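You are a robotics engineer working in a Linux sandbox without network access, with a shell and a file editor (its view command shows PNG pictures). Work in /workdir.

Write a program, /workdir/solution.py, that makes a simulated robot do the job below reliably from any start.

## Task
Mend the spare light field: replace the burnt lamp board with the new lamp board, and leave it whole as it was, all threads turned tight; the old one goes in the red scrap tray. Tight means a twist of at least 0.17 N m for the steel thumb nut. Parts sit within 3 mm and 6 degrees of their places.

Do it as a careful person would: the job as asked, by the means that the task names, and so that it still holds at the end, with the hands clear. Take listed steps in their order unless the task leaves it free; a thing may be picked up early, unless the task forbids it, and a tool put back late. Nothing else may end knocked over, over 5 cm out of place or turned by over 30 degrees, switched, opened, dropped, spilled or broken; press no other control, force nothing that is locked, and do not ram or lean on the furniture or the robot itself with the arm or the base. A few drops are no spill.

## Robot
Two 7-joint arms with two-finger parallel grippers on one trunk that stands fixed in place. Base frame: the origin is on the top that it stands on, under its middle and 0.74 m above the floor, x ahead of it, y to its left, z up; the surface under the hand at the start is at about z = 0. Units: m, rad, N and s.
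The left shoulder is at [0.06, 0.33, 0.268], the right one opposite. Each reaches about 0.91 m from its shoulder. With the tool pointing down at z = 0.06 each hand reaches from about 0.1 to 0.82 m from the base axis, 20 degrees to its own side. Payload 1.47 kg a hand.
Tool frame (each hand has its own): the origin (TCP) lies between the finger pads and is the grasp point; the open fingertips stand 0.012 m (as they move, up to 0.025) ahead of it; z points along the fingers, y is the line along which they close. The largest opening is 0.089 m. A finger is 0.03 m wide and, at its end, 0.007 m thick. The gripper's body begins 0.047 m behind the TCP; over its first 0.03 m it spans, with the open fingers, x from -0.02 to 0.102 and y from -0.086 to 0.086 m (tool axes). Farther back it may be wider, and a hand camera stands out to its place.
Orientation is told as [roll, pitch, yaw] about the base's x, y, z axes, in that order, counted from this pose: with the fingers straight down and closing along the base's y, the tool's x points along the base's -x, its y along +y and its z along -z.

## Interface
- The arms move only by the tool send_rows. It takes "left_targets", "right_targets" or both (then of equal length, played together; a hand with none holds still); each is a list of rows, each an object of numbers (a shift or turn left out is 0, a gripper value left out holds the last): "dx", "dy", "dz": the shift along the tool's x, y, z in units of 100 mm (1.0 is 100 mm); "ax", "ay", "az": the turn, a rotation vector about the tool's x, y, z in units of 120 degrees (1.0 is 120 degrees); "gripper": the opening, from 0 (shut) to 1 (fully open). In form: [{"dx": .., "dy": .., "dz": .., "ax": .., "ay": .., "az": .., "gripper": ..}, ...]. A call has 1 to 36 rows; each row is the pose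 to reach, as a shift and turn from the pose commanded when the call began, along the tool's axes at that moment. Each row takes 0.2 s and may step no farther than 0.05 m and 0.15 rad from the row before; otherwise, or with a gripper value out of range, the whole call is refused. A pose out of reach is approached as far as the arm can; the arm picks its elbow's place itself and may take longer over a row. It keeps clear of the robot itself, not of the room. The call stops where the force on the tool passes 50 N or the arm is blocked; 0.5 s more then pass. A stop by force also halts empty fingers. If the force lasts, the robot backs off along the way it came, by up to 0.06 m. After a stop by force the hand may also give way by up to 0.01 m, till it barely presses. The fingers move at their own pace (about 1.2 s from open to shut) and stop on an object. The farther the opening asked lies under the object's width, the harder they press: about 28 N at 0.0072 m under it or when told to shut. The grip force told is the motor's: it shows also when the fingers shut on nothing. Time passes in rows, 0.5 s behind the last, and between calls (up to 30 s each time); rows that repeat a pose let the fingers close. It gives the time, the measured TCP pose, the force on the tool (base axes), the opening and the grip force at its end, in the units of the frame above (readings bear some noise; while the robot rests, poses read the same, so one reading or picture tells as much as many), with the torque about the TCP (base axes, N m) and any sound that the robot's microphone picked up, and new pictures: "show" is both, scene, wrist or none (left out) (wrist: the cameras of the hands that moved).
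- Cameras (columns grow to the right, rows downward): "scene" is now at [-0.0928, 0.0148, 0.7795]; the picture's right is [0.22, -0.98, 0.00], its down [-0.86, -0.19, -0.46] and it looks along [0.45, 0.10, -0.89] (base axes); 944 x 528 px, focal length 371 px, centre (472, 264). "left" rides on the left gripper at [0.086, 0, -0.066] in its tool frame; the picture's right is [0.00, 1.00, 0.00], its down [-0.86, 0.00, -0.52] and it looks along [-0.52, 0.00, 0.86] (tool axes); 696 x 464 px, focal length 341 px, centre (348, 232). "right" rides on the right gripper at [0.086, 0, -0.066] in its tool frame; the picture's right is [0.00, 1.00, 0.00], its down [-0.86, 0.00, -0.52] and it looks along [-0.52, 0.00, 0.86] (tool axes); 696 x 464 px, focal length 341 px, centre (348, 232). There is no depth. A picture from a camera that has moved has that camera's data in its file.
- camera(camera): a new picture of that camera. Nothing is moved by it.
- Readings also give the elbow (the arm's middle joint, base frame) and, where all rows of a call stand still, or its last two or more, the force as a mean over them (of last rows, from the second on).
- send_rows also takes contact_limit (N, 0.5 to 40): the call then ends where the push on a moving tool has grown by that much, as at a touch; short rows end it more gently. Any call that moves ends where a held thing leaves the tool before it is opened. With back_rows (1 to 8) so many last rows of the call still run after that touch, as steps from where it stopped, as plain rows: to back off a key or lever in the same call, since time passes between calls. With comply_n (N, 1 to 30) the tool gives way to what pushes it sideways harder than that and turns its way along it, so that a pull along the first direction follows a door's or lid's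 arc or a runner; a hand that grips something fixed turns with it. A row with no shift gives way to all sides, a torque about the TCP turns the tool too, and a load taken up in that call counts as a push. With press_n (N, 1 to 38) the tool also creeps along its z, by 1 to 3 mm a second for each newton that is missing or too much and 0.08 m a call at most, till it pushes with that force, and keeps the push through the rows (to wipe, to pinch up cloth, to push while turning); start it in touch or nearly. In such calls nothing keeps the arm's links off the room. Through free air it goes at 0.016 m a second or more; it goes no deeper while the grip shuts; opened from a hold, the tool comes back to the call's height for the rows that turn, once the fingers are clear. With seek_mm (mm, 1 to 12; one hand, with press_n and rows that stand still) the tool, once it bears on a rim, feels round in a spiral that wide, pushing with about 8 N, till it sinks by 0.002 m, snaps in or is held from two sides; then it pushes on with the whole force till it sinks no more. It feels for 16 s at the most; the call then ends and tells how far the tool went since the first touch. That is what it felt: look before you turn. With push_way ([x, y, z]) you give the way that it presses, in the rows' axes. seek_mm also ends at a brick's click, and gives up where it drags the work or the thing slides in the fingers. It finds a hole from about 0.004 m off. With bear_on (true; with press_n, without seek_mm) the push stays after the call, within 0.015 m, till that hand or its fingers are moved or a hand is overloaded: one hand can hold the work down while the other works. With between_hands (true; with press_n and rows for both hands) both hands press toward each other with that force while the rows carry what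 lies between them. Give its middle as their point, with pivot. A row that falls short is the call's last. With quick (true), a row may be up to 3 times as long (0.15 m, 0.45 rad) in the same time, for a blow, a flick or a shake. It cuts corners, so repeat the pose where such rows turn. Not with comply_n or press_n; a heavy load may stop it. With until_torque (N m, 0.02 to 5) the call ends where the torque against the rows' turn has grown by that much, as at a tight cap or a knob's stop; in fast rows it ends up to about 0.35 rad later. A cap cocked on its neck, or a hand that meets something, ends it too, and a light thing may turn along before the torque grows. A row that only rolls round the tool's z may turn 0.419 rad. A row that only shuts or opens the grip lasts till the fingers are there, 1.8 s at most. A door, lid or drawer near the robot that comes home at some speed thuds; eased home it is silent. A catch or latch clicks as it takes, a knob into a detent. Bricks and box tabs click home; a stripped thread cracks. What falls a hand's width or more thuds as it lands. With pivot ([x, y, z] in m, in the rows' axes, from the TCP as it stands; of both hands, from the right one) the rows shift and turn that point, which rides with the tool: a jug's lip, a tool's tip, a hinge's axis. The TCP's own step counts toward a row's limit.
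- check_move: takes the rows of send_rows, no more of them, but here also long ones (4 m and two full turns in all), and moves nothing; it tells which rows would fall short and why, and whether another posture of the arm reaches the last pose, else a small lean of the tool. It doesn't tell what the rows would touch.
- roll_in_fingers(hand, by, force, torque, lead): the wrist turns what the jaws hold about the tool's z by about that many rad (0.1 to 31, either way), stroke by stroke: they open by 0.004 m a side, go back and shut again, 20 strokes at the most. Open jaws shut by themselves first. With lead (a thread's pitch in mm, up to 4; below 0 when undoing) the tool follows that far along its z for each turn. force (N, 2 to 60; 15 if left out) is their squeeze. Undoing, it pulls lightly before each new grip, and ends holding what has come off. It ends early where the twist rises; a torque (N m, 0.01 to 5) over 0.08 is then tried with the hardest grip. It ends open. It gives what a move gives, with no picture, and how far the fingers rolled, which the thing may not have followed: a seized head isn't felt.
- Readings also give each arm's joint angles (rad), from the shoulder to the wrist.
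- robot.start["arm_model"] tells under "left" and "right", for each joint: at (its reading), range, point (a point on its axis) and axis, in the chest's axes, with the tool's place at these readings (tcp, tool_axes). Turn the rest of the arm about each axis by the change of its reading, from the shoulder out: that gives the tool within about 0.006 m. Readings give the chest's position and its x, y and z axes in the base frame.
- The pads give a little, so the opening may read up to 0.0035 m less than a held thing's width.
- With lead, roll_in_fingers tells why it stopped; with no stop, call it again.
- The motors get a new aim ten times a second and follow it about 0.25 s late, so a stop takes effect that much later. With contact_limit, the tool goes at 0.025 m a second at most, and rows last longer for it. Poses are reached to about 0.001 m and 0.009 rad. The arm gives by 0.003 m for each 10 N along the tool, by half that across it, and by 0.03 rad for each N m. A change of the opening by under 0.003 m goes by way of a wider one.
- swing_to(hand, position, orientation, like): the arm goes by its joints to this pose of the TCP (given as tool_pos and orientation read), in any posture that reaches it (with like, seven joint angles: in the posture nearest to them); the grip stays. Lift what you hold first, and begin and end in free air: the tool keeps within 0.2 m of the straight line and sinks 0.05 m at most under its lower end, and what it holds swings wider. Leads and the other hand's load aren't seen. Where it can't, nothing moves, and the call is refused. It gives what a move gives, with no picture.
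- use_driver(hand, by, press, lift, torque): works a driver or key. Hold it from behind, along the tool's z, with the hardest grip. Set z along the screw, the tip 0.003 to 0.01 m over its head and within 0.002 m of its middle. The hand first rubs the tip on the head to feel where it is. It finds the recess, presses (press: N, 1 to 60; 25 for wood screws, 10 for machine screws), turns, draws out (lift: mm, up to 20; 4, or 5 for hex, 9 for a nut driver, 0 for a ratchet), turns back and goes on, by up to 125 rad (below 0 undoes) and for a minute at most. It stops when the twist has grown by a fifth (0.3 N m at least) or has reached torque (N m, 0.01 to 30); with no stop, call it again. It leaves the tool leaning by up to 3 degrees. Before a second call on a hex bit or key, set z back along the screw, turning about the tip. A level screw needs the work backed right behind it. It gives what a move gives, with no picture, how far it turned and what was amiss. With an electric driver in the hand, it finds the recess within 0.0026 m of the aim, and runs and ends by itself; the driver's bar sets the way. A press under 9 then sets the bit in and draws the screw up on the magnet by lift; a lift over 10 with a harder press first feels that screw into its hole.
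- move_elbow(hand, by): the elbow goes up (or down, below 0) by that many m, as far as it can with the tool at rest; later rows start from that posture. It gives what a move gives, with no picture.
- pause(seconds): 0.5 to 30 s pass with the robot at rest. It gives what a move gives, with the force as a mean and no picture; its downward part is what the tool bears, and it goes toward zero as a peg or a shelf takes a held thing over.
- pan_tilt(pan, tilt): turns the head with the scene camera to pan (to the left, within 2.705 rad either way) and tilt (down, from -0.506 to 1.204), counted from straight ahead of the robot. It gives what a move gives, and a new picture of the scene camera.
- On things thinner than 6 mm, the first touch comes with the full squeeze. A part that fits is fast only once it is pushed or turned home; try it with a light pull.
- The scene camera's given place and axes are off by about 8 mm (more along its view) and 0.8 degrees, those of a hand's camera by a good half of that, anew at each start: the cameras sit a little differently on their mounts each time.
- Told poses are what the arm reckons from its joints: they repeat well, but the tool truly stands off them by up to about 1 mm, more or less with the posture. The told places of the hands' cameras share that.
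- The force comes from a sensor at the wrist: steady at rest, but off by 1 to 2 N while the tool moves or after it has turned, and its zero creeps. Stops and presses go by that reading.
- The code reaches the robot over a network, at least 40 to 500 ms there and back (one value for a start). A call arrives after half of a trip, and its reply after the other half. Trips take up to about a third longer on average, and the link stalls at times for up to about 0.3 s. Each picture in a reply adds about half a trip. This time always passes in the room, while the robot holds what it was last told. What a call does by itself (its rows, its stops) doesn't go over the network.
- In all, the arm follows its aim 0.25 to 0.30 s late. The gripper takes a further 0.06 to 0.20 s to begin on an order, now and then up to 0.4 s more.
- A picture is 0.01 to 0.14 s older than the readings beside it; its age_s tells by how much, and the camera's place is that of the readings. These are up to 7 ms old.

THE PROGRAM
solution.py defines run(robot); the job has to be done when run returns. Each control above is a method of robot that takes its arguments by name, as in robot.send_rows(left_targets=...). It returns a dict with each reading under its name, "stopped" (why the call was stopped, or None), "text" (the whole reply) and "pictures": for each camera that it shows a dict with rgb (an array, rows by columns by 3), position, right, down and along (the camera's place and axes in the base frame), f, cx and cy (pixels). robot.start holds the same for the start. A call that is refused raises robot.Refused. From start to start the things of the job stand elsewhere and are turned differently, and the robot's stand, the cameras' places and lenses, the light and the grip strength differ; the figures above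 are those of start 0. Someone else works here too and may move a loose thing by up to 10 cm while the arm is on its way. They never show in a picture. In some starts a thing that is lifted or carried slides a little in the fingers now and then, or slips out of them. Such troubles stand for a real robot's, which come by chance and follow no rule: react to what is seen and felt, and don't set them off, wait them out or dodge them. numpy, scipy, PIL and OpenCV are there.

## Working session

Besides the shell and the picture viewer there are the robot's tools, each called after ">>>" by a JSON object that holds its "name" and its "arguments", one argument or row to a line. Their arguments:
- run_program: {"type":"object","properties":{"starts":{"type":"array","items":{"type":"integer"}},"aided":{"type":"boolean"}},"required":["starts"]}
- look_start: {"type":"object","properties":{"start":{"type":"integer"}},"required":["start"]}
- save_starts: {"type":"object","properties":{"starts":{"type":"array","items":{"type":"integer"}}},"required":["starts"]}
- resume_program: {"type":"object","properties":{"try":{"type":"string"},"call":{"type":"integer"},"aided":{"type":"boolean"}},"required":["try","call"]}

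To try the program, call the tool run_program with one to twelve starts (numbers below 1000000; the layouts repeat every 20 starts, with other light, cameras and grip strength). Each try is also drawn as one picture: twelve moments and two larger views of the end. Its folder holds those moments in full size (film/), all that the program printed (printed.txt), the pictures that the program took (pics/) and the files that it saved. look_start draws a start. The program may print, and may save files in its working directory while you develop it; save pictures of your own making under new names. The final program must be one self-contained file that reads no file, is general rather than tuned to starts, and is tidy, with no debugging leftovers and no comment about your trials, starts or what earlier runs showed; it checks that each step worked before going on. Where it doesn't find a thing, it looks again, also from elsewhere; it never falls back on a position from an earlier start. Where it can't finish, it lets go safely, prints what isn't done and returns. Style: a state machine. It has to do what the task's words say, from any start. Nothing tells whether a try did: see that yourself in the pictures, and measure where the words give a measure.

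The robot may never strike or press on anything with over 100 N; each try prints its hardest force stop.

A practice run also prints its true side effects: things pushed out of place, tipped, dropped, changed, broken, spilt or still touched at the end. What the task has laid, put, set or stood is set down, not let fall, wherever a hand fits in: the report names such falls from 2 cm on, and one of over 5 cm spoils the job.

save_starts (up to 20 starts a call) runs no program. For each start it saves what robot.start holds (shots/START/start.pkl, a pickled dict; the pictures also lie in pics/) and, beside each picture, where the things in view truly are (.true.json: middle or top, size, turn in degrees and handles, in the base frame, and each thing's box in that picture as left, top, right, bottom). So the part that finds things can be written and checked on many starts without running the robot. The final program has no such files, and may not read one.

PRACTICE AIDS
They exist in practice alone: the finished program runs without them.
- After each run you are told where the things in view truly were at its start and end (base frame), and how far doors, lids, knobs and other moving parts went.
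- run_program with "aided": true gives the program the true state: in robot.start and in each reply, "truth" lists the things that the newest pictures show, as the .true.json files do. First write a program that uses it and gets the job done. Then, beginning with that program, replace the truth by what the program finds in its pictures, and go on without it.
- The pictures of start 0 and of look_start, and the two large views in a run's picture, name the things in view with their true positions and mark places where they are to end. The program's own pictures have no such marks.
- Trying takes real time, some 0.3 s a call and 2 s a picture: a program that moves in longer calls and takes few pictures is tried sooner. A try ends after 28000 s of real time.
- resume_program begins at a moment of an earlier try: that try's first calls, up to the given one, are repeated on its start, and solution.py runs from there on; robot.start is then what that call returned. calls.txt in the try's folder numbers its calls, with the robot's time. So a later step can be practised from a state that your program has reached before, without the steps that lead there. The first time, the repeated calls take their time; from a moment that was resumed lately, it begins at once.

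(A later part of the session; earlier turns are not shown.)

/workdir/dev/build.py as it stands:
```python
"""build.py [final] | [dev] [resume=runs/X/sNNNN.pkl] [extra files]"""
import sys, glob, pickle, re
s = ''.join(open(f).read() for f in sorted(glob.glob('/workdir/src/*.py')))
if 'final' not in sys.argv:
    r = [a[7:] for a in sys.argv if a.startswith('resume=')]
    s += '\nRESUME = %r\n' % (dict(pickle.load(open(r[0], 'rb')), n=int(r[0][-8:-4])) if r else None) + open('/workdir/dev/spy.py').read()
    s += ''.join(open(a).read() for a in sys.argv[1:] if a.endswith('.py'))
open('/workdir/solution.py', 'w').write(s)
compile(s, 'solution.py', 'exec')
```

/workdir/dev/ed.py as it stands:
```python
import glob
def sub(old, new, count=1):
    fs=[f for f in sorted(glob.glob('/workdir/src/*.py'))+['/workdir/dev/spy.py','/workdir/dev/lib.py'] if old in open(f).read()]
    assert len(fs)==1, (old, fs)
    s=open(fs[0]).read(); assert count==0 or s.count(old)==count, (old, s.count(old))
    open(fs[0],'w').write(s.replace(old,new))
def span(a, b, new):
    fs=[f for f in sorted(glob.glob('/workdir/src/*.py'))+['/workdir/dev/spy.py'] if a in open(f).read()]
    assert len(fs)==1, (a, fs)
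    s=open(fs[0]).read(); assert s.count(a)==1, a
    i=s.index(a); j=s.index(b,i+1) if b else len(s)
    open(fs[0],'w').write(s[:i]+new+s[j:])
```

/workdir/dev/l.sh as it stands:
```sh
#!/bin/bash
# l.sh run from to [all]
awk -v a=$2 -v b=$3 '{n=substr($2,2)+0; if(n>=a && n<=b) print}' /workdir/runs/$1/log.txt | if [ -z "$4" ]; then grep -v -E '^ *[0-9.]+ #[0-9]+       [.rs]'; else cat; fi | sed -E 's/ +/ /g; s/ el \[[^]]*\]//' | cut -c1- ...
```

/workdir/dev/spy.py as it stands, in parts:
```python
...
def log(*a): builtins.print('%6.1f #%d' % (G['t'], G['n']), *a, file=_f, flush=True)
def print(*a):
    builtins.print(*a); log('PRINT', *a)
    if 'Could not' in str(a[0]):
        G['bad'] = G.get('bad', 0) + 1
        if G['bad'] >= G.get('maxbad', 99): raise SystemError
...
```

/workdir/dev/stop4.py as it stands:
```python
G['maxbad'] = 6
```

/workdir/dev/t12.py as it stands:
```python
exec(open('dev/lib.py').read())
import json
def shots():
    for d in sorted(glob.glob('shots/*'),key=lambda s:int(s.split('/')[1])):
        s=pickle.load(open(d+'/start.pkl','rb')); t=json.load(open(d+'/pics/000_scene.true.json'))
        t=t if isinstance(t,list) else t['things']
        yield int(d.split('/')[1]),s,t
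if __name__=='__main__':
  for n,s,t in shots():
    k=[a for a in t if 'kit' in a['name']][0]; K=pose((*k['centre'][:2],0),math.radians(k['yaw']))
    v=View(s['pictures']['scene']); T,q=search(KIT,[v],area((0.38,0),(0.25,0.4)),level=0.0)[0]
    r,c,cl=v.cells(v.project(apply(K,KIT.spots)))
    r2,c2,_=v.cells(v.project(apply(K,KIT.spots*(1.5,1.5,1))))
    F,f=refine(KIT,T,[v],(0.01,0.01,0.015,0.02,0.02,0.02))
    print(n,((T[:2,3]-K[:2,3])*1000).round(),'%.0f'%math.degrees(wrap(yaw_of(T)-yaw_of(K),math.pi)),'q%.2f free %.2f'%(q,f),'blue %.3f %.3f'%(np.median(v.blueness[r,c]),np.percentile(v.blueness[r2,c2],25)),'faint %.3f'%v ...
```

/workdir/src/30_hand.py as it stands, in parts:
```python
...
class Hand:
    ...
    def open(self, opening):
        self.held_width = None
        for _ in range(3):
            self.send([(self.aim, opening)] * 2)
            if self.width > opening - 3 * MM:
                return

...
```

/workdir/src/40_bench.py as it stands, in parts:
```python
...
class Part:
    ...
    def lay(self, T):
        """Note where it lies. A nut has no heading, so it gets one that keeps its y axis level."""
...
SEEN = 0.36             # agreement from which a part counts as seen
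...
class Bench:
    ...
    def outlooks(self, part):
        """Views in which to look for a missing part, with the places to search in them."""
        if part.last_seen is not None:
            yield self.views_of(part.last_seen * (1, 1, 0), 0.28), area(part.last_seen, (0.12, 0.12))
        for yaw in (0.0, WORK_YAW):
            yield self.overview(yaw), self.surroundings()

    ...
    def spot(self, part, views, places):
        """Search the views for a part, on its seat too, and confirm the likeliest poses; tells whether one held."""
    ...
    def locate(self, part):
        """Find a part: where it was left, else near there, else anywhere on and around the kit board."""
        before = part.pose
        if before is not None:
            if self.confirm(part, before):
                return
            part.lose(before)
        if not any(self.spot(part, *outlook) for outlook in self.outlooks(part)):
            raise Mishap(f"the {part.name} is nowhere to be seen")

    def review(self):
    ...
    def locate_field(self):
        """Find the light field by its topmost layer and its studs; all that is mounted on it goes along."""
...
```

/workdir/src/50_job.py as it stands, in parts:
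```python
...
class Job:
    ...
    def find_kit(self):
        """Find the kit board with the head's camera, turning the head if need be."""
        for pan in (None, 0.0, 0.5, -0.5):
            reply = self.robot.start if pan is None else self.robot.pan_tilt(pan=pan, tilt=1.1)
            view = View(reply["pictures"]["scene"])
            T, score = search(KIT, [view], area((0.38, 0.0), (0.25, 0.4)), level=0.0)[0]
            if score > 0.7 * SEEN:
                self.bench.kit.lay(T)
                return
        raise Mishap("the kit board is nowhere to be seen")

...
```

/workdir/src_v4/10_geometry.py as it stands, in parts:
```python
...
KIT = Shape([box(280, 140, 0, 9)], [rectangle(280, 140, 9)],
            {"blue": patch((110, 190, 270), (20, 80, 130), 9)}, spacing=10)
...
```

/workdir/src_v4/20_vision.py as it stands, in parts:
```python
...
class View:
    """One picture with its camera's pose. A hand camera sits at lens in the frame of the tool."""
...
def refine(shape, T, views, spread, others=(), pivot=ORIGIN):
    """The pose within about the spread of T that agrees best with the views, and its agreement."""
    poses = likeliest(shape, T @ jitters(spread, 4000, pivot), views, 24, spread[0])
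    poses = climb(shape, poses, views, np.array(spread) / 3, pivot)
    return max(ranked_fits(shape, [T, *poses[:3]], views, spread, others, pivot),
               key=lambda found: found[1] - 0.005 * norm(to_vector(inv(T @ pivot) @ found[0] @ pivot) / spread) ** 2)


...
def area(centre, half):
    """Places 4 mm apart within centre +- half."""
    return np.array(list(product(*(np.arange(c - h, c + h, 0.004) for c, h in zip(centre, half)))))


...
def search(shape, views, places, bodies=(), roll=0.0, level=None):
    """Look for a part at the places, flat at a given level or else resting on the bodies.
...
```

```bash
cd /workdir && cat > /tmp/e.py <<'EOF'
exec(open('dev/ed.py').read())
sub('''            T, score = search(KIT, [view], area((0.38, 0.0), (0.25, 0.4)), level=0.0)[0]
            if score > 0.7 * SEEN:
                self.bench.kit.lay(T)
                return
''','''            view.kit_blue += np.median(view.blueness)       # the room is grey, so that is the camera's colour cast
            for T, _ in search(KIT, [view], area((0.38, 0.0), (0.25, 0.4)), level=0.0):
                if refine(KIT, T, [view], (0.01, 0.01, 0.015, 0.02, 0.02, 0.02))[1] > SEEN:
                    self.bench.kit.lay(T)
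                    return
''')
sub('''v=View(s['pictures']['scene']); T,q''','''x''') if 0 else None
EOF
python /tmp/e.py; sed -i "s/v=View(s\['pictures'\]\['scene'\]); T,q/v=View(s['pictures']['scene']); v.kit_blue+=np.median(v.blueness); T,q/; s/if q<0.3 else/if f<0.65 else/" dev/t12.py
```

```text
(no output)
```

>>> {"name": "save_starts", "arguments": {
  "starts": [99,100,101,102,103,104,105,106,107,108,109,110,111,112,113,114,115,116,117,118]
}}

```text
shots/99: start.pkl, pics/000_scene.true.json, pics/000_right.true.json, pics/000_left.true.json
shots/100: start.pkl, pics/000_scene.true.json, pics/000_right.true.json, pics/000_left.true.json
shots/101: start.pkl, pics/000_scene.true.json, pics/000_right.true.json, pics/000_left.true.json
shots/102: start.pkl, pics/000_scene.true.json, pics/000_right.true.json, pics/000_left.true.json
shots/103: start.pkl, pics/000_scene.true.json, pics/000_right.true.json, pics/000_left.true.json
shots/104: start.pkl, pics/000_scene.true.json, pics/000_right.true.json, pics/000_left.true.json
shots/105: start.pkl, pics/000_scene.true.json, pics/000_right.true.json, pics/000_left.true.json
shots/106: start.pkl, pics/000_scene.true.json, pics/000_right.true.json, pics/000_left.true.json
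shots/107: start.pkl, pics/000_scene.true.json, pics/000_right.true.json, pics/000_left.true.json
shots/108: start.pkl, pics/000_scene.true.json, pics/000_right.true.json, pics/000_left.true.json
shots/109: start.pkl, pics/000_scene.true.json, pics/000_right.true.json, pics/000_left.true.json
shots/110: start.pkl, pics/000_scene.true.json, pics/000_right.true.json, pics/000_left.true.json
shots/111: start.pkl, pics/000_scene.true.json, pics/000_right.true.json, pics/000_left.true.json
shots/112: start.pkl, pics/000_scene.true.json, pics/000_right.true.json, pics/000_left.true.json
shots/113: start.pkl, pics/000_scene.true.json, pics/000_right.true.json, pics/000_left.true.json
shots/114: start.pkl, pics/000_scene.true.json, pics/000_right.true.json, pics/000_left.true.json
shots/115: start.pkl, pics/000_scene.true.json, pics/000_right.true.json, pics/000_left.true.json
shots/116: start.pkl, pics/000_scene.true.json, pics/000_right.true.json, pics/000_left.true.json
shots/117: start.pkl, pics/000_scene.true.json, pics/000_right.true.json, pics/000_left.true.json
shots/118: start.pkl, pics/000_scene.true.json, pics/000_right.true.json, pics/000_left.true.json
```

>>> {"name": "save_starts", "arguments": {
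  "starts": [119,120,121,122,123,124,125,126,127,128,129,130,131,132,133,134,135,136,137,138]
}}

```text
shots/119: start.pkl, pics/000_scene.true.json, pics/000_right.true.json, pics/000_left.true.json
shots/120: start.pkl, pics/000_scene.true.json, pics/000_right.true.json, pics/000_left.true.json
shots/121: start.pkl, pics/000_scene.true.json, pics/000_right.true.json, pics/000_left.true.json
shots/122: start.pkl, pics/000_scene.true.json, pics/000_right.true.json, pics/000_left.true.json
shots/123: start.pkl, pics/000_scene.true.json, pics/000_right.true.json, pics/000_left.true.json
shots/124: start.pkl, pics/000_scene.true.json, pics/000_right.true.json, pics/000_left.true.json
shots/125: start.pkl, pics/000_scene.true.json, pics/000_right.true.json, pics/000_left.true.json
shots/126: start.pkl, pics/000_scene.true.json, pics/000_right.true.json, pics/000_left.true.json
shots/127: start.pkl, pics/000_scene.true.json, pics/000_right.true.json, pics/000_left.true.json
shots/128: start.pkl, pics/000_scene.true.json, pics/000_right.true.json, pics/000_left.true.json
shots/129: start.pkl, pics/000_scene.true.json, pics/000_right.true.json, pics/000_left.true.json
shots/130: start.pkl, pics/000_scene.true.json, pics/000_right.true.json, pics/000_left.true.json
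shots/131: start.pkl, pics/000_scene.true.json, pics/000_right.true.json, pics/000_left.true.json
shots/132: start.pkl, pics/000_scene.true.json, pics/000_right.true.json, pics/000_left.true.json
shots/133: start.pkl, pics/000_scene.true.json, pics/000_right.true.json, pics/000_left.true.json
shots/134: start.pkl, pics/000_scene.true.json, pics/000_right.true.json, pics/000_left.true.json
shots/135: start.pkl, pics/000_scene.true.json, pics/000_right.true.json, pics/000_left.true.json
shots/136: start.pkl, pics/000_scene.true.json, pics/000_right.true.json, pics/000_left.true.json
shots/137: start.pkl, pics/000_scene.true.json, pics/000_right.true.json, pics/000_left.true.json
shots/138: start.pkl, pics/000_scene.true.json, pics/000_right.true.json, pics/000_left.true.json
```

```bash
cd /workdir && python dev/t12.py > /tmp/o.txt; wc -l /tmp/o.txt; grep -F '***' /tmp/o.txt; cat > /tmp/t.py <<'EOF'
__name__='x'
exec(open('dev/t12.py').read())
np.set_printoptions(precision=3)
R=[]
for n,s,t in shots():
    p=s['pictures']['left']; v=View(p); g=p['rgb'].astype(np.float32).mean(2)
    a=np.hypot(*np.gradient(cv2.GaussianBlur(g,(0,0),0.6))); b=np.hypot(*np.gradient(cv2.GaussianBlur(g,(0,0),2)))
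    sharp=np.percentile(a,99.8)/np.percentile(b,99.8)
    grain=np.median(norm(np.diff(v.image,axis=1),axis=2)/(norm(v.image[:,1:],axis=2)+60))
    R.append((n,sharp,grain,np.median(v.blueness),g.mean(),p['f'],(p['rgb']>250).mean()))
R=np.array(R)
for i,k in enumerate(('sharp','grain','cast','mean','f','sat'),1):
    o=np.argsort(R[:,i]); print(k,' '.join('%d:%.3f'%(R[j,0],R[j,i]) for j in list(o[:6])+[o[len(o)//2]]+list(o[-6:])))
EOF
python /tmp/t.py
```

```text
120 /tmp/o.txt
88 [15. 26.] 0 q0.36 free 0.65 blue 0.034 -0.028 faint 0.028 ***
sharp 105:1.636 57:1.688 85:1.740 94:1.751 88:1.783 55:1.795 137:2.279 107:2.966 62:2.997 111:3.034 11:3.059 66:3.077 129:3.125
grain 73:0.002 119:0.003 49:0.003 46:0.003 95:0.003 67:0.003 94:0.005 117:0.008 124:0.008 68:0.008 110:0.008 56:0.008 116:0.008
cast 95:-0.051 99:-0.039 15:-0.037 122:-0.037 67:-0.036 94:-0.035 11:-0.012 121:0.017 113:0.018 127:0.018 65:0.018 89:0.020 120:0.105
mean 92:81.475 5:81.510 82:82.909 116:87.734 85:89.100 132:89.477 19:108.556 12:122.653 73:125.178 74:125.225 109:125.647 87:126.933 112:129.642
f 0:340.800 1:340.800 2:340.800 3:340.800 4:340.800 5:340.800 79:340.800 133:340.800 134:340.800 135:340.800 136:340.800 137:340.800 138:340.800
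sat 3:0.000 7:0.000 6:0.000 5:0.000 9:0.000 14:0.000 86:0.000 135:0.001 95:0.001 75:0.002 87:0.005 112:0.005 12:0.006
```

```bash
cd /workdir && cat > /tmp/t.py <<'EOF'
import glob,re,numpy as np
np.set_printoptions(suppress=True,precision=1)
for f in sorted(glob.glob('runs/01[2-7]_*/log.txt')):
    z0=None; inj=False
    for l in open(f):
        if 'reached' in l and 'cost' in l: z0=None; inj=False
        if 'INJECT' in l: inj=True
        if 'in hand [' in l:
            m=re.search(r'in hand \[([^]]*)\] \[([^]]*)\] (\w+)',l); z=np.array((m[1]+' '+m[2]).split(),float)
            if z0 is not None and not inj:
                d=z-z0
                if np.linalg.norm(d[:3])>2.5 or (m[3]!='nut' and abs(d[4:]).max()>2.5): print(f[5:16],l.split()[1],m[3],d, 'lowering' if 'contact_limit' in prev else 'carry')
            z0=z
        if '      . ' in l and 'show' not in l: prev=l
        if 'slipped' in l and not inj: print(f[5:16],l.split()[1],'SLIP',re.sub(' +',' ',prev)[:70])
EOF
python /tmp/t.py
```

```text
Traceback (most recent call last):
  File "/tmp/t.py", line 9, in <module>
    m=re.search(r'in hand \[([^]]*)\] \[([^]]*)\] (\w+)',l); z=np.array((m[1]+' '+m[2]).split(),float)
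                                                                         ~^^^
TypeError: 'NoneType' object is not subscriptable
```

```bash
cd /workdir && sed -i 's/01\[2-7\]/01[3-7]/' /tmp/t.py; python /tmp/t.py; grep -h 'in hand \[' runs/012_start0/log.txt | head -2
```

```text
 171.8 #54   in hand [ 1.4   0.07 28.26] [-92.88   0.42  -0.53]
 180.6 #57   in hand [ 1.6   0.31 28.05] [-94.65  -0.81  -0.44]Traceback (most recent call last):
  File "/tmp/t.py", line 9, in <module>
    m=re.search(r'in hand \[([^]]*)\] \[([^]]*)\] (\w+)',l); z=np.array((m[1]+' '+m[2]).split(),float)
                                                                         ~^^^
TypeError: 'NoneType' object is not subscriptable
```

```bash
cd /workdir && sed -i 's/\\\] (\\w+)/\\] ?(\\w*)/' /tmp/t.py; python /tmp/t.py
```

```text
013_start11 #107 SLIP  307.3 #106 . send 11 {'contact_limit': 4.0} p [224.2 116.2 104.7] o [
013_start12 #226  [ 1.1  0.1  5.8  0.  -0.  -0.3] carry
013_start13 #326  [-0.   1.4 -3.4 -0.1 -4.9 -0.1] lowering
013_start14 #62 SLIP  187.2 #62 . send 25 p [ 282.2 -109.7 105.9] o [-0.013, -0.005, 2.644]
013_start14 #280  [ 1.3 -0.  -2.4 -0.  -0.3 -1.2] carry
013_start4/ #192  [ 0.2 -0.4  4.2  0.   1.9  0.4] carry
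013_start4/ #256  [0.1 0.  5.  0.  0.  0. ] carry
013_start5/ #452  [ 0.1  0.7  0.   1.1 -2.6 -1.1] lowering
013_start8/ #267  [ 2.  -0.7 -2.  -0.1  0.2 -0.7] lowering
013_start8/ #272  [-2.   0.7  1.9  0.1 -0.   0.7] carry
014_start14 #326 SLIP  699.2 #326 . send 2 p [417.5 -36.3 112.2] o [0.166, 0.003, 1.574] F [
014_start16 #444  [ 0.  -0.2  5.2  0.2  0.2 -0. ] carry
014_start19 #268  [-0.4 -0.  -0.1 -0.4  0.3  2.5] lowering
014_start19 #273  [ 0.4  0.   0.1  0.4  0.1 -2.6] carry
014_start3/ #108 SLIP  302.8 #108 . send 25 p [264.1 140.4 104.5] o [-0.003, -0.005, -2.316]
014_start3/ #165  [ -0.   -0.   -0.   -0.  358.2   0.2] carry
014_start3/ #167  [   0.     0.    -0.1    0.  -358.4   -0.1] lowering
015_start11 #208 SLIP  537.6 #208 . send 7 p [419.5 -31.2 105.7] o [0.012, -0.002, 1.576] F 
015_start11 #236 pane [-0.1 -0.2  2.7 -0.   0.4  0.1] carry
015_start14 #434 SLIP 1031.2 #434 . send 15 {'contact_limit': 4.0} p [ 311.8 -130.5 64.7] o 
015_start3/ #347 new [ 0.2  0.1  4.9 -0.6 -1.4 -1.1] carry
015_start3/ #386 pane [ 0.2 -0.7 -3.5 -0.3 -3.4 -0.3] lowering
015_start3/ #390 pane [-0.2  0.7  3.   0.2  3.2  0.4] carry
015_start3/ #422 SLIP  982.6 #422 . send 8 p [292.4 11.2 110.9] o [0.169, -0.012, 1.574] F [
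015_start5/ #437 field [ 0.1 -1.3 -3.7 -0.2  4.2  0.1] lowering
015_start9/ #328 pane [ 0.1  1.4 -7.9 -0.1 -6.9 -0.2] carry
015_start9/ #330 pane [ -0.1   1.1 -11.4   0.2  -1.5   0.7] lowering
015_start9/ #334 pane [ 0.2 -1.  -1.1 -0.   2.6 -0.5] carry
015_start9/ #337 pane [ 0.1 -0.4 -3.4  0.   1.6 -0. ] lowering
015_start9/ #339 SLIP  728.7 #339 . send 36 {'contact_limit': 3.0} p [436.9 -90.8 50. ] o [-
015_start9/ #387 pane [ 0.   0.7 -7.5 -0.  -6.4  0. ] carry
015_start9/ #389 pane [ -0.1   0.2 -10.6   0.2   1.6   0.6] lowering
015_start9/ #428 pane [  1.    2.1 -30.1   2.6  27.9  18. ] carry
015_start9/ #431 pane [-2.2 -1.2  1.7 -2.  -1.5  3.2] lowering
015_start9/ #461 pane [ 0.   0.5 -7.5 -0.  -6.   0.2] carry
015_start9/ #464 pane [  0.   -0.9 -14.2  -0.  -13.9   0.3] lowering
015_start9/ #469 pane [-0.2  1.3  3.9  0.4 15.1  0.8] carry
015_start9/ #472 pane [ 0.1 -0.5  2.6  0.   5.1  0.1] lowering
016_start21 #110 SLIP  294.2 #110 . send 25 p [289.9 136.8 104.2] o [0.002, 0.002, -3.014] F
016_start21 #278 new [ 0.1 -0.2  5.5  0.1  0.8 -0.8] lowering
016_start21 #350 field [ 0.   1.3 -3.4  0.  -4.4  0. ] lowering
016_start21 #377 SLIP  720.0 #377 . send 4 p [306.9 -73.9 104.1] o [0.002, 0.002, 1.571] F [
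017_start28 #269 burnt [ 0.2  0.   5.1  0.1  0.4 -1. ] lowering
017_start28 #330 pane [ 0.1 -0.9  8.9 -0.   3.  -0.1] carry
017_start29 #64 SLIP  162.8 #64 . send 25 p [320. -80.4 105.9] o [-0.004, -0.014, 1.571] F 
017_start29 #261 pane [ 0.  -0.1  2.6 -0.   0.4 -0. ] lowering
017_start29 #507 field [ 0.1 -1.1 -3.6 -0.1  4.5  0.1] lowering
017_start30 #229 field [-0.1  1.1  0.7  0.1 -3.3  0.5] lowering
017_start31 #110 SLIP  282.2 #110 . send 25 p [298.4 171.9 105. ] o [-0.003, -0.003, 2.618] 
```

```bash
cd /workdir && cat > /tmp/e.py <<'EOF'
exec(open('dev/ed.py').read())
sub('''        if not any(self.spot(part, *outlook) for outlook in self.outlooks(part)):
''','''        if not any(self.spot(part, *outlook) for outlook in self.outlooks(part)):
            self.locate_field()
''')
EOF
python /tmp/e.py; python dev/build.py dev dev/stop4.py
```

```text
(no output)
```

>>> {"name": "run_program", "arguments": {
  "starts": [105,57,129,116,95,32,92,112],
  "aided": true
}}

```text
start 105: the program ran to its end; ended at 1078 s after 605 calls; force stops 0; side effects: none; picture: runs/023_start105/film.png
truly, at the start (base frame, m): light field housing middle [0.288, 0.095, 0.036], turned -90.0 degrees; new lamp board middle [0.438, 0.249, 0.018], turned 69.0 degrees; opal pane middle [0.288, 0.095, 0.049], turned -90.0 degrees; wooden field frame middle [0.288, 0.095, 0.054], turned -90.0 degrees; steel thumb nut middle [0.288, 0.163, 0.057], turned -90.0 degrees; steel thumb nut middle [0.288, 0.027, 0.057], turned -90.0 degrees; scrap tray top [0.275, -0.105, 0.013], turned 90.0 degrees; red scrap tray middle [0.275, -0.105, 0.02], turned -90.0 degrees; repair kit board middle [0.35, 0.095, 0.005], turned -90.0 degrees; light field leaflet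 middle [0.628, 0.129, 0.133], turned -90.0 degrees; green cloth middle [0.258, 0.632, 0.019], its own corners [[0.296, 0.69, 0.001], [0.358, 0.654, 0.003], [0.192, 0.609, 0.001], [0.227, 0.702, 0.003]], 24% lying open
truly, at the end (base frame, m): light field housing middle [0.288, 0.095, 0.036], turned -90.0 degrees; opal pane middle [0.288, 0.094, 0.049], turned -90.0 degrees; wooden field frame middle [0.289, 0.094, 0.054], turned -90.0 degrees; steel thumb nut middle [0.288, 0.163, 0.057], turned -125.0 degrees; steel thumb nut middle [0.287, 0.027, 0.057], turned -164.0 degrees; burnt lamp board middle [0.274, -0.105, 0.022], turned -90.0 degrees; scrap tray top [0.275, -0.105, 0.013], turned 90.0 degrees; repair kit board middle [0.35, 0.095, 0.005], turned -90.0 degrees; light field leaflet middle [0.628, 0.129, 0.133], turned -90.0 degrees; red scrap tray middle [0.275, -0.105, 0.02], turned -90.0 degrees
Could not take off the frame yet: the part slipped out of the fingers
Could not fit the new lamp board yet: the part slipped out of the fingers
Done: the light field is closed with the new lamp board, and the burnt one lies in the scrap tray.

start 57: the program ran to its end; ended at 975 s after 532 calls; force stops 0; side effects: none; picture: runs/023_start57/film.png
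truly, at the start (base frame, m): light field housing middle [0.288, 0.095, 0.036], turned -90.0 degrees; new lamp board middle [0.433, 0.101, 0.018], turned -97.0 degrees; opal pane middle [0.288, 0.095, 0.049], turned -90.0 degrees; wooden field frame middle [0.288, 0.095, 0.054], turned -90.0 degrees; steel thumb nut middle [0.288, 0.163, 0.057], turned -90.0 degrees; steel thumb nut middle [0.288, 0.027, 0.057], turned -90.0 degrees; scrap tray top [0.275, -0.105, 0.013], turned 90.0 degrees; light field leaflet middle [0.617, 0.021, 0.133], turned -88.0 degrees; repair kit board middle [0.35, 0.095, 0.005], turned -90.0 degrees; red scrap tray middle [0.275, -0.105, 0.02], turned -90.0 degrees; green cloth middle [0.258, 0.632, 0.019], its own corners [[0.296, 0.69, 0.001], [0.358, 0.655, 0.003], [0.192, 0.609, 0.001], [0.227, 0.702, 0.003]], 24% lying open
truly, at the end (base frame, m): light field housing middle [0.288, 0.095, 0.036], turned -90.0 degrees; opal pane middle [0.288, 0.095, 0.049], turned -90.0 degrees; wooden field frame middle [0.288, 0.095, 0.054], turned -90.0 degrees; steel thumb nut middle [0.288, 0.163, 0.057], turned -125.0 degrees; steel thumb nut middle [0.288, 0.027, 0.057], turned -147.0 degrees; burnt lamp board middle [0.275, -0.105, 0.022], turned -90.0 degrees; scrap tray top [0.275, -0.105, 0.013], turned 90.0 degrees; repair kit board middle [0.35, 0.095, 0.005], turned -90.0 degrees; light field leaflet middle [0.617, 0.021, 0.133], turned -88.0 degrees; red scrap tray middle [0.275, -0.105, 0.02], turned -90.0 degrees
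Could not put the frame back yet: the part slipped out of the fingers
Done: the light field is closed with the new lamp board, and the burnt one lies in the scrap tray.

start 129: the program ran to its end; ended at 1213 s after 596 calls; force stops 0; side effects: none; picture: runs/023_start129/film.png
truly, at the start (base frame, m): light field housing middle [0.238, 0.045, 0.036], turned -90.0 degrees; new lamp board middle [0.4, 0.263, 0.018], turned -91.0 degrees; opal pane middle [0.238, 0.045, 0.049], turned -90.0 degrees; wooden field frame middle [0.238, 0.045, 0.054], turned -90.0 degrees; steel thumb nut middle [0.238, 0.113, 0.057], turned -90.0 degrees; steel thumb nut middle [0.238, -0.023, 0.057], turned -90.0 degrees; scrap tray top [0.225, -0.155, 0.013], turned 90.0 degrees; light field leaflet middle [0.554, 0.004, 0.133], turned -90.0 degrees; repair kit board middle [0.3, 0.045, 0.005], turned -90.0 degrees; red scrap tray middle [0.225, -0.155, 0.02], turned -90.0 degrees
truly, at the end (base frame, m): light field housing middle [0.238, 0.045, 0.036], turned -90.0 degrees; opal pane middle [0.238, 0.046, 0.049], turned -90.0 degrees; wooden field frame middle [0.238, 0.046, 0.054], turned -90.0 degrees; steel thumb nut middle [0.348, 0.173, 0.016], turned 159.0 degrees; steel thumb nut middle [0.237, -0.022, 0.063], turned 177.0 degrees; burnt lamp board middle [0.226, -0.156, 0.022], turned -90.0 degrees; scrap tray top [0.225, -0.155, 0.013], turned 90.0 degrees; repair kit board middle [0.3, 0.045, 0.005], turned -90.0 degrees; red scrap tray middle [0.225, -0.155, 0.02], turned -90.0 degrees; light field leaflet middle [0.554, 0.004, 0.133], turned -90.0 degrees
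Could not turn the first thumb nut tight yet: the nut did not run down its thread
Could not turn the first thumb nut tight yet: the nut did not run down its thread
Could not turn the first thumb nut tight yet: the nut did not run down its thread
Could not turn the first thumb nut tight yet: the nut did not run down its thread
Could not turn the first thumb nut tight yet: the nut did not run down its thread
Could not turn the first thumb nut tight yet: the nut did not run down its thread
dev stop

start 116: the program ran to its end; ended at 1105 s after 575 calls; force stops 0; side effects: none; picture: runs/023_start116/film.png
truly, at the start (base frame, m): light field housing middle [0.238, -0.005, 0.036], turned -90.0 degrees; new lamp board middle [0.401, 0.263, 0.018], turned -103.0 degrees; opal pane middle [0.238, -0.005, 0.049], turned -90.0 degrees; wooden field frame middle [0.238, -0.005, 0.054], turned -90.0 degrees; steel thumb nut middle [0.238, 0.063, 0.057], turned -90.0 degrees; steel thumb nut middle [0.238, -0.073, 0.057], turned -90.0 degrees; scrap tray top [0.225, -0.205, 0.013], turned 90.0 degrees; light field leaflet middle [0.558, -0.026, 0.133], turned -90.0 degrees; red scrap tray middle [0.225, -0.205, 0.02], turned -90.0 degrees; repair kit board middle [0.3, -0.005, 0.005], turned -90.0 degrees
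truly, at the end (base frame, m): light field housing middle [0.238, -0.005, 0.036], turned -90.0 degrees; opal pane middle [0.238, -0.006, 0.049], turned -90.0 degrees; wooden field frame middle [0.238, -0.006, 0.054], turned -90.0 degrees; steel thumb nut middle [0.238, 0.063, 0.057], turned -170.0 degrees; steel thumb nut middle [0.237, -0.073, 0.057], turned -172.0 degrees; burnt lamp board middle [0.224, -0.206, 0.022], turned -90.0 degrees; scrap tray top [0.225, -0.205, 0.013], turned 90.0 degrees; repair kit board middle [0.3, -0.005, 0.005], turned -90.0 degrees; light field leaflet middle [0.558, -0.026, 0.133], turned -90.0 degrees; red scrap tray middle [0.225, -0.205, 0.02], turned -90.0 degrees
Could not put the frame back yet: the frame does not sit in its place
Done: the light field is closed with the new lamp board, and the burnt one lies in the scrap tray.

start 95: the program ran to its end; ended at 1087 s after 510 calls; force stops 0; side effects: none; picture: runs/023_start95/film.png
truly, at the start (base frame, m): light field housing middle [0.288, -0.055, 0.036], turned -90.0 degrees; new lamp board middle [0.448, 0.21, 0.018], turned -115.0 degrees; opal pane middle [0.288, -0.055, 0.049], turned -90.0 degrees; wooden field frame middle [0.288, -0.055, 0.054], turned -90.0 degrees; steel thumb nut middle [0.288, 0.013, 0.057], turned -90.0 degrees; steel thumb nut middle [0.288, -0.123, 0.057], turned -90.0 degrees; scrap tray top [0.275, -0.255, 0.013], turned 90.0 degrees; repair kit board middle [0.35, -0.055, 0.005], turned -90.0 degrees; light field leaflet middle [0.622, -0.038, 0.133], turned -92.0 degrees; red scrap tray middle [0.275, -0.255, 0.02], turned -90.0 degrees
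truly, at the end (base frame, m): light field housing middle [0.288, -0.055, 0.036], turned -90.0 degrees; opal pane middle [0.288, -0.055, 0.049], turned -90.0 degrees; wooden field frame middle [0.288, -0.055, 0.054], turned -90.0 degrees; steel thumb nut middle [0.288, 0.013, 0.057], turned -159.0 degrees; steel thumb nut middle [0.288, -0.123, 0.057], turned -165.0 degrees; burnt lamp board middle [0.276, -0.255, 0.022], turned -90.0 degrees; scrap tray top [0.275, -0.255, 0.013], turned 90.0 degrees; repair kit board middle [0.35, -0.055, 0.005], turned -90.0 degrees; light field leaflet middle [0.622, -0.038, 0.133], turned -92.0 degrees; red scrap tray middle [0.275, -0.255, 0.02], turned -90.0 degrees
Done: the light field is closed with the new lamp board, and the burnt one lies in the scrap tray.

start 32: the program ran to its end; ended at 1101 s after 531 calls; force stops 0; side effects: none; picture: runs/023_start32/film.png
truly, at the start (base frame, m): light field housing middle [0.288, 0.095, 0.036], turned -90.0 degrees; new lamp board middle [0.433, 0.146, 0.018], turned 8.0 degrees; opal pane middle [0.288, 0.095, 0.049], turned -90.0 degrees; wooden field frame middle [0.288, 0.095, 0.054], turned -90.0 degrees; steel thumb nut middle [0.288, 0.163, 0.057], turned -90.0 degrees; steel thumb nut middle [0.288, 0.027, 0.057], turned -90.0 degrees; scrap tray top [0.275, -0.105, 0.013], turned 90.0 degrees; light field leaflet middle [0.621, 0.106, 0.133], turned -93.0 degrees; ring binder middle [0.605, 0.755, 0.159], turned -90.0 degrees; green cloth middle [0.258, 0.632, 0.019], its own corners [[0.296, 0.69, 0.001], [0.358, 0.655, 0.003], [0.192, 0.609, 0.001], [0.227, 0.702, 0.003]], 24% lying open; repair kit board middle [0.35, 0.095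, 0.005], turned -90.0 degrees; red scrap tray middle [0.275, -0.105, 0.02], turned -90.0 degrees
truly, at the end (base frame, m): light field housing middle [0.288, 0.095, 0.036], turned -90.0 degrees; opal pane middle [0.289, 0.095, 0.049], turned -90.0 degrees; wooden field frame middle [0.289, 0.095, 0.054], turned -90.0 degrees; steel thumb nut middle [0.289, 0.163, 0.057], turned 163.0 degrees; steel thumb nut middle [0.288, 0.027, 0.057], turned -109.0 degrees; burnt lamp board middle [0.275, -0.106, 0.022], turned -90.0 degrees; scrap tray top [0.275, -0.105, 0.013], turned 90.0 degrees; repair kit board middle [0.35, 0.095, 0.005], turned -90.0 degrees; light field leaflet middle [0.621, 0.106, 0.133], turned -93.0 degrees; red scrap tray middle [0.275, -0.105, 0.02], turned -90.0 degrees
Done: the light field is closed with the new lamp board, and the burnt one lies in the scrap tray.

start 92: the program ran to its end; ended at 980 s after 518 calls; force stops 0; side effects: none; picture: runs/023_start92/film.png
truly, at the start (base frame, m): light field housing middle [0.288, 0.095, 0.036], turned -90.0 degrees; new lamp board middle [0.433, 0.146, 0.018], turned 8.0 degrees; opal pane middle [0.288, 0.095, 0.049], turned -90.0 degrees; wooden field frame middle [0.288, 0.095, 0.054], turned -90.0 degrees; steel thumb nut middle [0.288, 0.163, 0.057], turned -90.0 degrees; steel thumb nut middle [0.288, 0.027, 0.057], turned -90.0 degrees; scrap tray top [0.275, -0.105, 0.013], turned 90.0 degrees; light field leaflet middle [0.621, 0.106, 0.133], turned -93.0 degrees; red scrap tray middle [0.275, -0.105, 0.02], turned -90.0 degrees; repair kit board middle [0.35, 0.095, 0.005], turned -90.0 degrees; green cloth middle [0.258, 0.632, 0.019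], its own corners [[0.296, 0.69, 0.001], [0.358, 0.655, 0.003], [0.192, 0.609, 0.001], [0.227, 0.702, 0.003]], 24% lying open
truly, at the end (base frame, m): light field housing middle [0.288, 0.096, 0.036], turned -90.0 degrees; opal pane middle [0.288, 0.096, 0.049], turned -90.0 degrees; wooden field frame middle [0.288, 0.096, 0.054], turned -90.0 degrees; steel thumb nut middle [0.288, 0.164, 0.057], turned 172.0 degrees; steel thumb nut middle [0.287, 0.028, 0.057], turned 153.0 degrees; burnt lamp board middle [0.275, -0.104, 0.022], turned -90.0 degrees; scrap tray top [0.275, -0.105, 0.013], turned 90.0 degrees; repair kit board middle [0.35, 0.095, 0.005], turned -90.0 degrees; light field leaflet middle [0.621, 0.106, 0.133], turned -93.0 degrees; red scrap tray middle [0.275, -0.105, 0.02], turned -90.0 degrees
Done: the light field is closed with the new lamp board, and the burnt one lies in the scrap tray.

start 112: the program ran to its end; ended at 1116 s after 508 calls; force stops 0; side effects: none; picture: runs/023_start112/film.png
truly, at the start (base frame, m): light field housing middle [0.288, 0.095, 0.036], turned -90.0 degrees; new lamp board middle [0.433, 0.146, 0.018], turned 8.0 degrees; opal pane middle [0.288, 0.095, 0.049], turned -90.0 degrees; wooden field frame middle [0.288, 0.095, 0.054], turned -90.0 degrees; steel thumb nut middle [0.288, 0.163, 0.057], turned -90.0 degrees; steel thumb nut middle [0.288, 0.027, 0.057], turned -90.0 degrees; scrap tray top [0.275, -0.105, 0.013], turned 90.0 degrees; red scrap tray middle [0.275, -0.105, 0.02], turned -90.0 degrees; repair kit board middle [0.35, 0.095, 0.005], turned -90.0 degrees; light field leaflet middle [0.621, 0.106, 0.133], turned -93.0 degrees
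truly, at the end (base frame, m): light field housing middle [0.288, 0.096, 0.036], turned -90.0 degrees; opal pane middle [0.288, 0.096, 0.049], turned -90.0 degrees; wooden field frame middle [0.288, 0.096, 0.054], turned -90.0 degrees; steel thumb nut middle [0.288, 0.164, 0.057], turned -166.0 degrees; steel thumb nut middle [0.288, 0.028, 0.057], turned -165.0 degrees; burnt lamp board middle [0.276, -0.105, 0.022], turned -90.0 degrees; scrap tray top [0.275, -0.105, 0.013], turned 90.0 degrees; repair kit board middle [0.35, 0.095, 0.005], turned -90.0 degrees; light field leaflet middle [0.621, 0.106, 0.133], turned -93.0 degrees; red scrap tray middle [0.275, -0.105, 0.02], turned -90.0 degrees
Done: the light field is closed with the new lamp board, and the burnt one lies in the scrap tray.
```

```bash
cd /workdir; python dev/sum.py 018
```

```text
(no output)
```

```bash
cd /workdir && python dev/sum.py 023; n=$(grep -m1 'STATE fasten' runs/023_start129/log.txt | awk '{print substr($2,2)}'); dev/l.sh 023_start129 $((n+18)) $((n+85)) all | grep -v -E "show|  r[0-9] | s nut" | sed -E 's/ q \[[^]]*\]//' | cut -c1-190
```

```text
023_start32 1101.3 el 0.46 F3 tz [0.29, 0.38] q [(0.51, 'red#29')] |new -0 |pan -0 |fra 3 |thu 0 |thu 0 DONE
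023_start57 974.9 el 0.45 F3 tz [0.33, 0.33] q [(0.44, 'red#28')] |new 0 |pan 1 |fra <#315 slip> |fra -0 |thu 1 |thu -0 DONE
023_start92 979.7 el 0.42 F3 tz [0.27, 0.32] q [(0.44, 'red#496')] |new -0 |pan -0 |fra 3 |thu 0 |thu -1 DONE
023_start95 1087.3 el 0.42 F3 tz [0.27, 0.28] q [(0.52, 'red#213')] |new 0 |pan 0 |fra 0 |thu -1 |thu -0 DONE
023_start105 1077.8 el 0.37 F4 tz [0.3, 0.36] q [(0.41, 'red#586')] <#148 slip> |new <#289 slip> |new -0 |pan 1 |fra 2 |thu 1 |thu 6 5 -0 DONE
023_start112 1116.2 el 0.45 F6 tz [0.29, 0.28] q [(0.68, 'nut#135')] |new 0 |pan 2 |fra 0 |thu -0 |thu -0 DONE
023_start116 1104.5 el 0.46 F2 tz [0.28, 0.34] q [(0.61, 'nut#134')] |new 0 |pan 0 |fra slid#330[ 0  1 -3] 8 <#336 frame does not sit in its place> |fra -0 2 |thu -0 |thu -0 DONE
023_start129 1212.9 el 0.46 F2 tz [] q [(0.51, 'red#28')] |new -0 |pan 2 |fra -0 |thu 4 -1 <#409 nut did not run down its thread> |thu <#440 nut did not run down its thread> |thu <#479 nut did not run down its thread> |thu <#518 nut did not run down its thread> |thu <#557 nut did not run down its thread> |thu <#596 nut did not run down its thread> <#596 1212.9 #596 PRINT dev stop>
 714.0 #356 . send 14 {'contact_limit': 4.0} p [320. -80.3 64.8] o [0.0, -0.002, 1.57] F [-0.1, 0.0, -0.3] Tz -0.01 w 0.0232 
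 715.0 #357 r1 nut [319.9 -81.5 43.6] y90.2 t0.3 ERR [-0.1 -0.5 0.6] y-112.0 t0 q0.85
 715.0 #357 in hand [-0.03 0.05 29.24] [-0.2 0.24 0.05] nut [319.8 -80.1 42.3] y90.2 t0.3 ERR [-0.2 0.9 -0.7] y-112.0 t0
 716.6 #358 . send 2 p [319.6 -80.2 105.7] o [0.0, -0.004, 1.572] F [0.1, 0.0, -0.4] Tz -0.01 w 0.0232 
 718.3 #359 . send 5 p [237.8 -21.6 105.9] o [0.0, -0.002, 1.572] F [0.0, -0.2, -0.2] Tz 0.0 w 0.0232 
 719.3 #360 r1 nut [237.8 -23.2 85.2] y90.0 t0.1 ERR [-0.2 -0.2 0.2] y-112.0 t0 q0.82
 719.3 #360 in hand [-0.01 0.08 29.24] [-0.05 -0.08 -0.1 ] nut [237.7 -21.8 83.9] y90.0 t0.1 ERR [-0.3 1.2 -1.1] y-112.0 t0
 720.7 #361 . send 1 p [237.6 -22.4 99.9] o [0.0, -0.002, 1.57] F [0.2, -0.4, -0.2] Tz 0.0 w 0.0232 
 721.7 #362 . send 1 p [237.9 -21.8 97.3] o [0.0, -0.002, 1.57] F [0.1, 0.0, -0.2] Tz 0.0 w 0.0232 
 722.6 #363 . send 1 p [237.8 -22.1 94.5] o [0.0, -0.004, 1.57] F [0.0, -0.1, -0.1] Tz 0.0 w 0.0232 
 724.3 #364 . send 6 {'contact_limit': 3.0} p [238.8 -22.5 89.5] o [0.0, -0.002, 1.57] F [-0.3, 0.3, 0.6] Tz 0.0 w 0.0232 STOP stopped in row 4 (left hand): the force on the tool changed 
 725.6 #365 . send 3 {'contact_limit': 6.0} p [238.8 -22.6 89.6] o [0.0, -0.004, 1.57] F [-0.8, 0.8, 1.1] Tz 0.0 w 0.0232 STOP stopped in row 3 (left hand): the force on the tool changed 
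 726.5 #366 r1 nut [238.9 -24.1 68.9] y90.7 t1.0 ERR [-0.1 -1.1 0.9] y-112.0 t0 q0.85
 726.5 #366 in hand [ 0.02 -0.13 29.28] [-0.74 1. -0.31] nut [238.8 -22.4 67.2] y90.7 t1.0 ERR [-0.2 0.6 -0.8] y-112.0 t0
 726.5 #366 lowered 3.9 goal [238.24 -22. 56.5 ] off [ 0.7 -0.4 3.72] tilt 1.0
 728.3 #367 . send 3 {'contact_limit': 6.0} p [238.6 -22.3 95. ] o [0.0, -0.002, 1.57] F [-0.1, 0.1, -0.4] Tz 0.0 w 0.0232 
 729.3 #368 . send 1 p [238.6 -22.5 106.2] o [0.0, -0.004, 1.57] F [0.3, 0.2, -0.6] Tz -0.01 w 0.0232 
 730.3 #369 . send 1 p [238.7 -21.6 106.1] o [0.0, -0.002, 1.57] F [0.0, -0.1, -0.5] Tz 0.0 w 0.0232 
 731.3 #370 r1 nut [238.6 -22.9 85.2] y90.0 t0.1 ERR [-0.4 0.1 0.2] y-112.0 t0 q0.82
 731.3 #370 in hand [-0.01 0.07 29.24] [-0.05 -0.09 -0.09] nut [238.5 -21.5 83.9] y90.0 t0.1 ERR [-0.5 1.5 -1.1] y-112.0 t0
 732.6 #371 . send 1 p [237.2 -22.4 100.6] o [0.0, -0.002, 1.57] F [0.1, -0.1, -0.3] Tz 0.0 w 0.0232 
 733.6 #372 . send 1 p [238.6 -22.1 97.2] o [0.0, -0.002, 1.57] F [0.2, -0.1, -0.4] Tz 0.0 w 0.0232 
 734.6 #373 . send 1 p [238.6 -21.5 94.6] o [0.0, -0.002, 1.57] F [0.2, 0.2, -0.4] Tz 0.0 w 0.0232 
 736.8 #374 . send 6 {'contact_limit': 3.0} p [238. -21.6 84.7] o [0.0, -0.002, 1.572] F [0.0, -0.2, -0.1] Tz 0.0 w 0.0232 STOP stopped in row 6 (left hand): the force on the tool changed
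 737.8 #375 r1 nut [238. -23.6 64.5] y90.0 t0.3 ERR [-0. -0.6 0.5] y-112.0 t0 q0.85
 737.8 #375 in hand [ 0.03 0.05 29.31] [-0.05 0.02 -0.39] nut [237.8 -21.8 62.8] y90.0 t0.3 ERR [-0.2 1.2 -1.2] y-112.0 t0
 737.8 #375 lowered -0.6 goal [238.24 -22. 56.5 ] off [-0.39 0.13 -0.71] tilt 0.3
 739.7 #376 . send 2 p [237.9 -21.8 85. ] o [0.0, -0.002, 1.579] F [-0.1, -0.1, -0.1] Tz 0.0 w 0.0365 
 740.7 #377 . send 1 p [238.4 -22.3 110.4] o [-0.006, 0.004, 1.576] F [-0.3, -0.1, -0.2] Tz 0.0 w 0.0365 
 742.1 #378 . send 3 p [238.3 36.7 131.8] o [-0.002, 0.343, 1.573] F [0.3, 0.0, -0.6] Tz 0.0 w 0.0888 
 745.2 #380 . send 4 p [238.7 -0.4 151.1] o [-0.005, -0.12, 1.578] F [0.1, -0.3, -0.2] Tz -0.01 w 0.0888 
 746.2 #381 r2 nut [238.3 -22.8 62.8] y82.5 t1.0 ERR [ 0.3 0.2 -0.2] y-112.0 t0 q0.92
 746.2 #381 seen nut [238.3 -22.8 62.8] y90.0 t0.0 ERR [ 0.3 0.2 -0.2] y-112.0 t0 q0.82
 752.6 #382 . send 25 p [238.6 -23.2 112.1] o [0.003, -0.005, -1.567] F [0.0, 0.0, 0.1] Tz 0.0 w 0.0365 
 754.9 #384 . send 1 p [238.4 -22.3 105. ] o [0.002, -0.005, -1.569] F [0.2, -0.2, -0.1] Tz 0.01 w 0.0365 
 755.9 #385 . send 1 p [238.5 -23.4 103.2] o [0.002, 0.003, -1.569] F [-0.2, -0.4, -0.1] Tz 0.0 w 0.0365 
 756.8 #386 . send 1 p [238.6 -23.2 99.7] o [0.002, 0.003, -1.569] F [0.0, -0.5, 0.0] Tz 0.0 w 0.0365 
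 758.8 #387 . send 6 {'contact_limit': 4.0} p [237.8 -22.4 83.4] o [0.0, -0.003, -1.569] F [0.0, 0.4, 0.0] Tz 0.0 w 0.0365 
 758.8 #387 reached nut [238.2 -22.7 62.7] y90.0 t0.0 ERR [ 0.2 0.3 -0.3] y-112.0 t0 cost 0.00 [ 0. 0. 28.]
 763.1 #388 . send 28 {'until_torque': 0.12} p [237.6 -22.9 82.9] o [-0.004, -0.002, 0.084] F [0.6, -0.8, -0.6] Tz 0.08 w 0.0232 STOP stopped in row 13 (left hand): the torque grew by the
 764.8 #389 . send 2 p [237.6 -22.8 82.9] o [-0.003, -0.002, 0.086] F [1.1, 0.3, -0.7] Tz 0.11 w 0.0365 
 765.8 #390 . send 1 p [237.6 -22.9 108.3] o [-0.007, -0.004, 0.085] F [0.7, 0.2, -1.0] Tz 0.1 w 0.0365 
 767.0 #391 . send 2 p [237.8 -23. 150.2] o [-0.007, -0.004, 0.087] F [1.0, 0.3, -0.6] Tz 0.1 w 0.0365 
 770.2 #392 . send 12 p [301. 47. 270.1] o [-0.004, 0.005, 1.576] F [-0.2, -0.2, -0.1] Tz -0.01 w 0.0365 
 774.0 #393 . swin 0 {'hand': 'left'} p [301.9 46.4 269.9] o [0.0, 0.004, 1.571] F [0.0, 0.1, -0.1] Tz 0.0 w 0.0365 
 775.6 #394 . send 4 p [239.1 104.4 160.3] o [-0.004, 0.338, 1.565] F [-0.1, 0.3, -0.3] Tz 0.02 w 0.0888 
 778.4 #396 . send 4 p [239. 51.2 175.9] o [-0.005, -0.12, 1.571] F [0.1, 0.1, 0.0] Tz -0.01 w 0.0888 
 779.4 #397 r2 field frame [239. 46.2 54. ] y89.7 t0.4 ERR [ 0. 0.2 -0. ] y-90.0 t0 q0.92
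 779.4 #397 seen field frame [239.1 46.2 54. ] y89.7 t0.0 ERR [ 0.1 0.2 -0. ] y-90.0 t0 q0.89
 779.4 #397 field housing [238.6 46. 35.5] y89.8 t0.0 ERR [ 0.6 1. -0.5] y-90.0 t0
 782.0 #398 . send 4 p [238.5 36.9 125.4] o [0.0, 0.337, 1.572] F [0.5, 0.1, 0.1] Tz 0.0 w 0.0888 
 784.8 #400 . send 4 p [238.9 1.4 144.2] o [-0.002, -0.122, 1.572] F [0.0, -0.1, 0.0] Tz -0.01 w 0.0888 
 785.7 #401 r2 nut [237.9 -22.7 61.9] y88.0 t2.2 ERR [-0.1 0.3 -0.1] y-17.0 t0 q0.80
 785.7 #401 seen nut [237.9 -22.7 61.9] y90.0 t0.0 ERR [-0.1 0.3 -0.1] y-17.0 t0 q0.71
 790.6 #402 . send 17 p [237.9 -21.8 111.2] o [0.003, 0.0, -0.522] F [1.4, 0.5, -1.1] Tz 0.15 w 0.0356 
 792.8 #404 . send 1 p [236.9 -21.9 104.9] o [0.003, 0.002, -0.522] F [1.5, 0.7, -1.1] Tz 0.16 w 0.0356 
 793.8 #405 . send 1 p [238.1 -22.8 101.8] o [0.003, 0.0, -0.52] F [1.4, 0.7, -1.2] Tz 0.15 w 0.0356 
 794.8 #406 . send 1 p [238.1 -23. 98.7] o [0.004, 0.0, -0.529] F [1.4, 0.2, -1.1] Tz 0.14 w 0.0356 
 796.8 #407 . send 6 {'contact_limit': 4.0} p [237.2 -22.3 83.1] o [-0.004, -0.003, -0.52] F [0.0, 0.0, 0.0] Tz 0.01 w 0.0356 
 796.8 #407 reached nut [237.8 -22.7 62. ] y90.0 t0.0 ERR [-0.2 0.3 0. ] y-17.0 t0 cost 0.00 [ 0. 0. 28.]
 804.2 #408 . send 28 p [237.7 -22.5 83.8] o [0.0, 0.002, -0.529] F [-0.1, 0.0, -0.1] Tz 0.0 w 0.0365 
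 811.6 #409 . send 28 p [237.4 -22.4 84.1] o [0.0, 0.003, -0.525] F [-0.1, 0.0, 0.1] Tz 0.0 w 0.0356 
 811.6 #409 PRINT Could not turn the first thumb nut tight yet: the nut did not run down its thread
 811.6 #409 STATE recover 
 812.8 #410 . send 2 p [237.5 -22.5 84.2] o [0.0, 0.004, -0.52] F [0.1, 0.1, -0.1] Tz 0.0 w 0.0356 
 813.8 #411 . send 1 p [237. -22.5 109.9] o [0.0, 0.002, -0.52] F [0.1, -0.1, -0.1] Tz -0.01 w 0.0356 
 815.0 #412 . send 2 p [237.6 -21.9 150. ] o [0.0, 0.004, -0.518] F [-0.2, 0.1, -0.2] Tz 0.0 w 0.0356 
 819.2 #413 . send 17 p [301.7 46.7 270.4] o [-0.002, 0.005, 1.567] F [-1.3, -0.6, 1.2] Tz -0.15 w 0.0356 
 820.7 #414 . swin 0 {'hand': 'left'} p [301.5 46.8 270.1] o [-0.002, 0.003, 1.574] F [-1.4, -0.6, 1.0] Tz -0.15 w 0.0356 
 820.7 #414 STATE fasten thumb nut
 820.7 #414 STATE mount thumb nut
 822.4 #415 . send 4 p [237.8 36.8 130.2] o [0.0, 0.333, 1.567] F [-1.6, -0.1, 0.4] Tz -0.06 w 0.0888 
 825.1 #417 . send 4 p [238.4 0.2 149.8] o [0.0, -0.122, 1.571] F [-1.1, -0.5, 1.2] Tz -0.18 w 0.0888 
 827.7 #419 . send 3 p [237.9 -25.2 152. ] o [0.003, -0.402, 1.567] F [-1.4, -1.1, 0.9] Tz -0.24 w 0.0888 
 831.4 #421 . send 9 p [240.3 57. 103.9] o [0.094, 0.714, 1.63] F [-1.0, -0.6, 0.4] Tz -0.01 w 0.0888 
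 832.4 #422 r4 nut [238.2 -22.8 67. ] y178.6 t179.1 ERR [0.2 0.2 4. ] y-143.0 t0 q0.55
 832.4 #422 r4 nut [238.2 -22.8 66.9] y-110.5 t179.1 ERR [0.2 0.2 3.9] y-143.0 t0 q0.54
 832.4 #422 r4 nut [238.2 -22.8 63. ] y-5.0 t1.2 ERR [ 0.2 0.2 -0. ] y-143.0 t0 q0.76
 832.4 #422 r4 nut [238.2 -22.8 63. ] y95.7 t1.4 ERR [ 0.2 0.2 -0. ] y-143.0 t0 q0.77
 832.4 #422 seen nut [238.2 -22.8 63. ] y90.0 t0.0 ERR [ 0.2 0.2 -0. ] y-143.0 t0 q0.74
 839.8 #423 . send 1 p [240.6 56.9 112.4] o [0.093, 0.709, 1.628] F [-1.4, -0.3, 0.2] Tz 0.02 w 0.0888 
```

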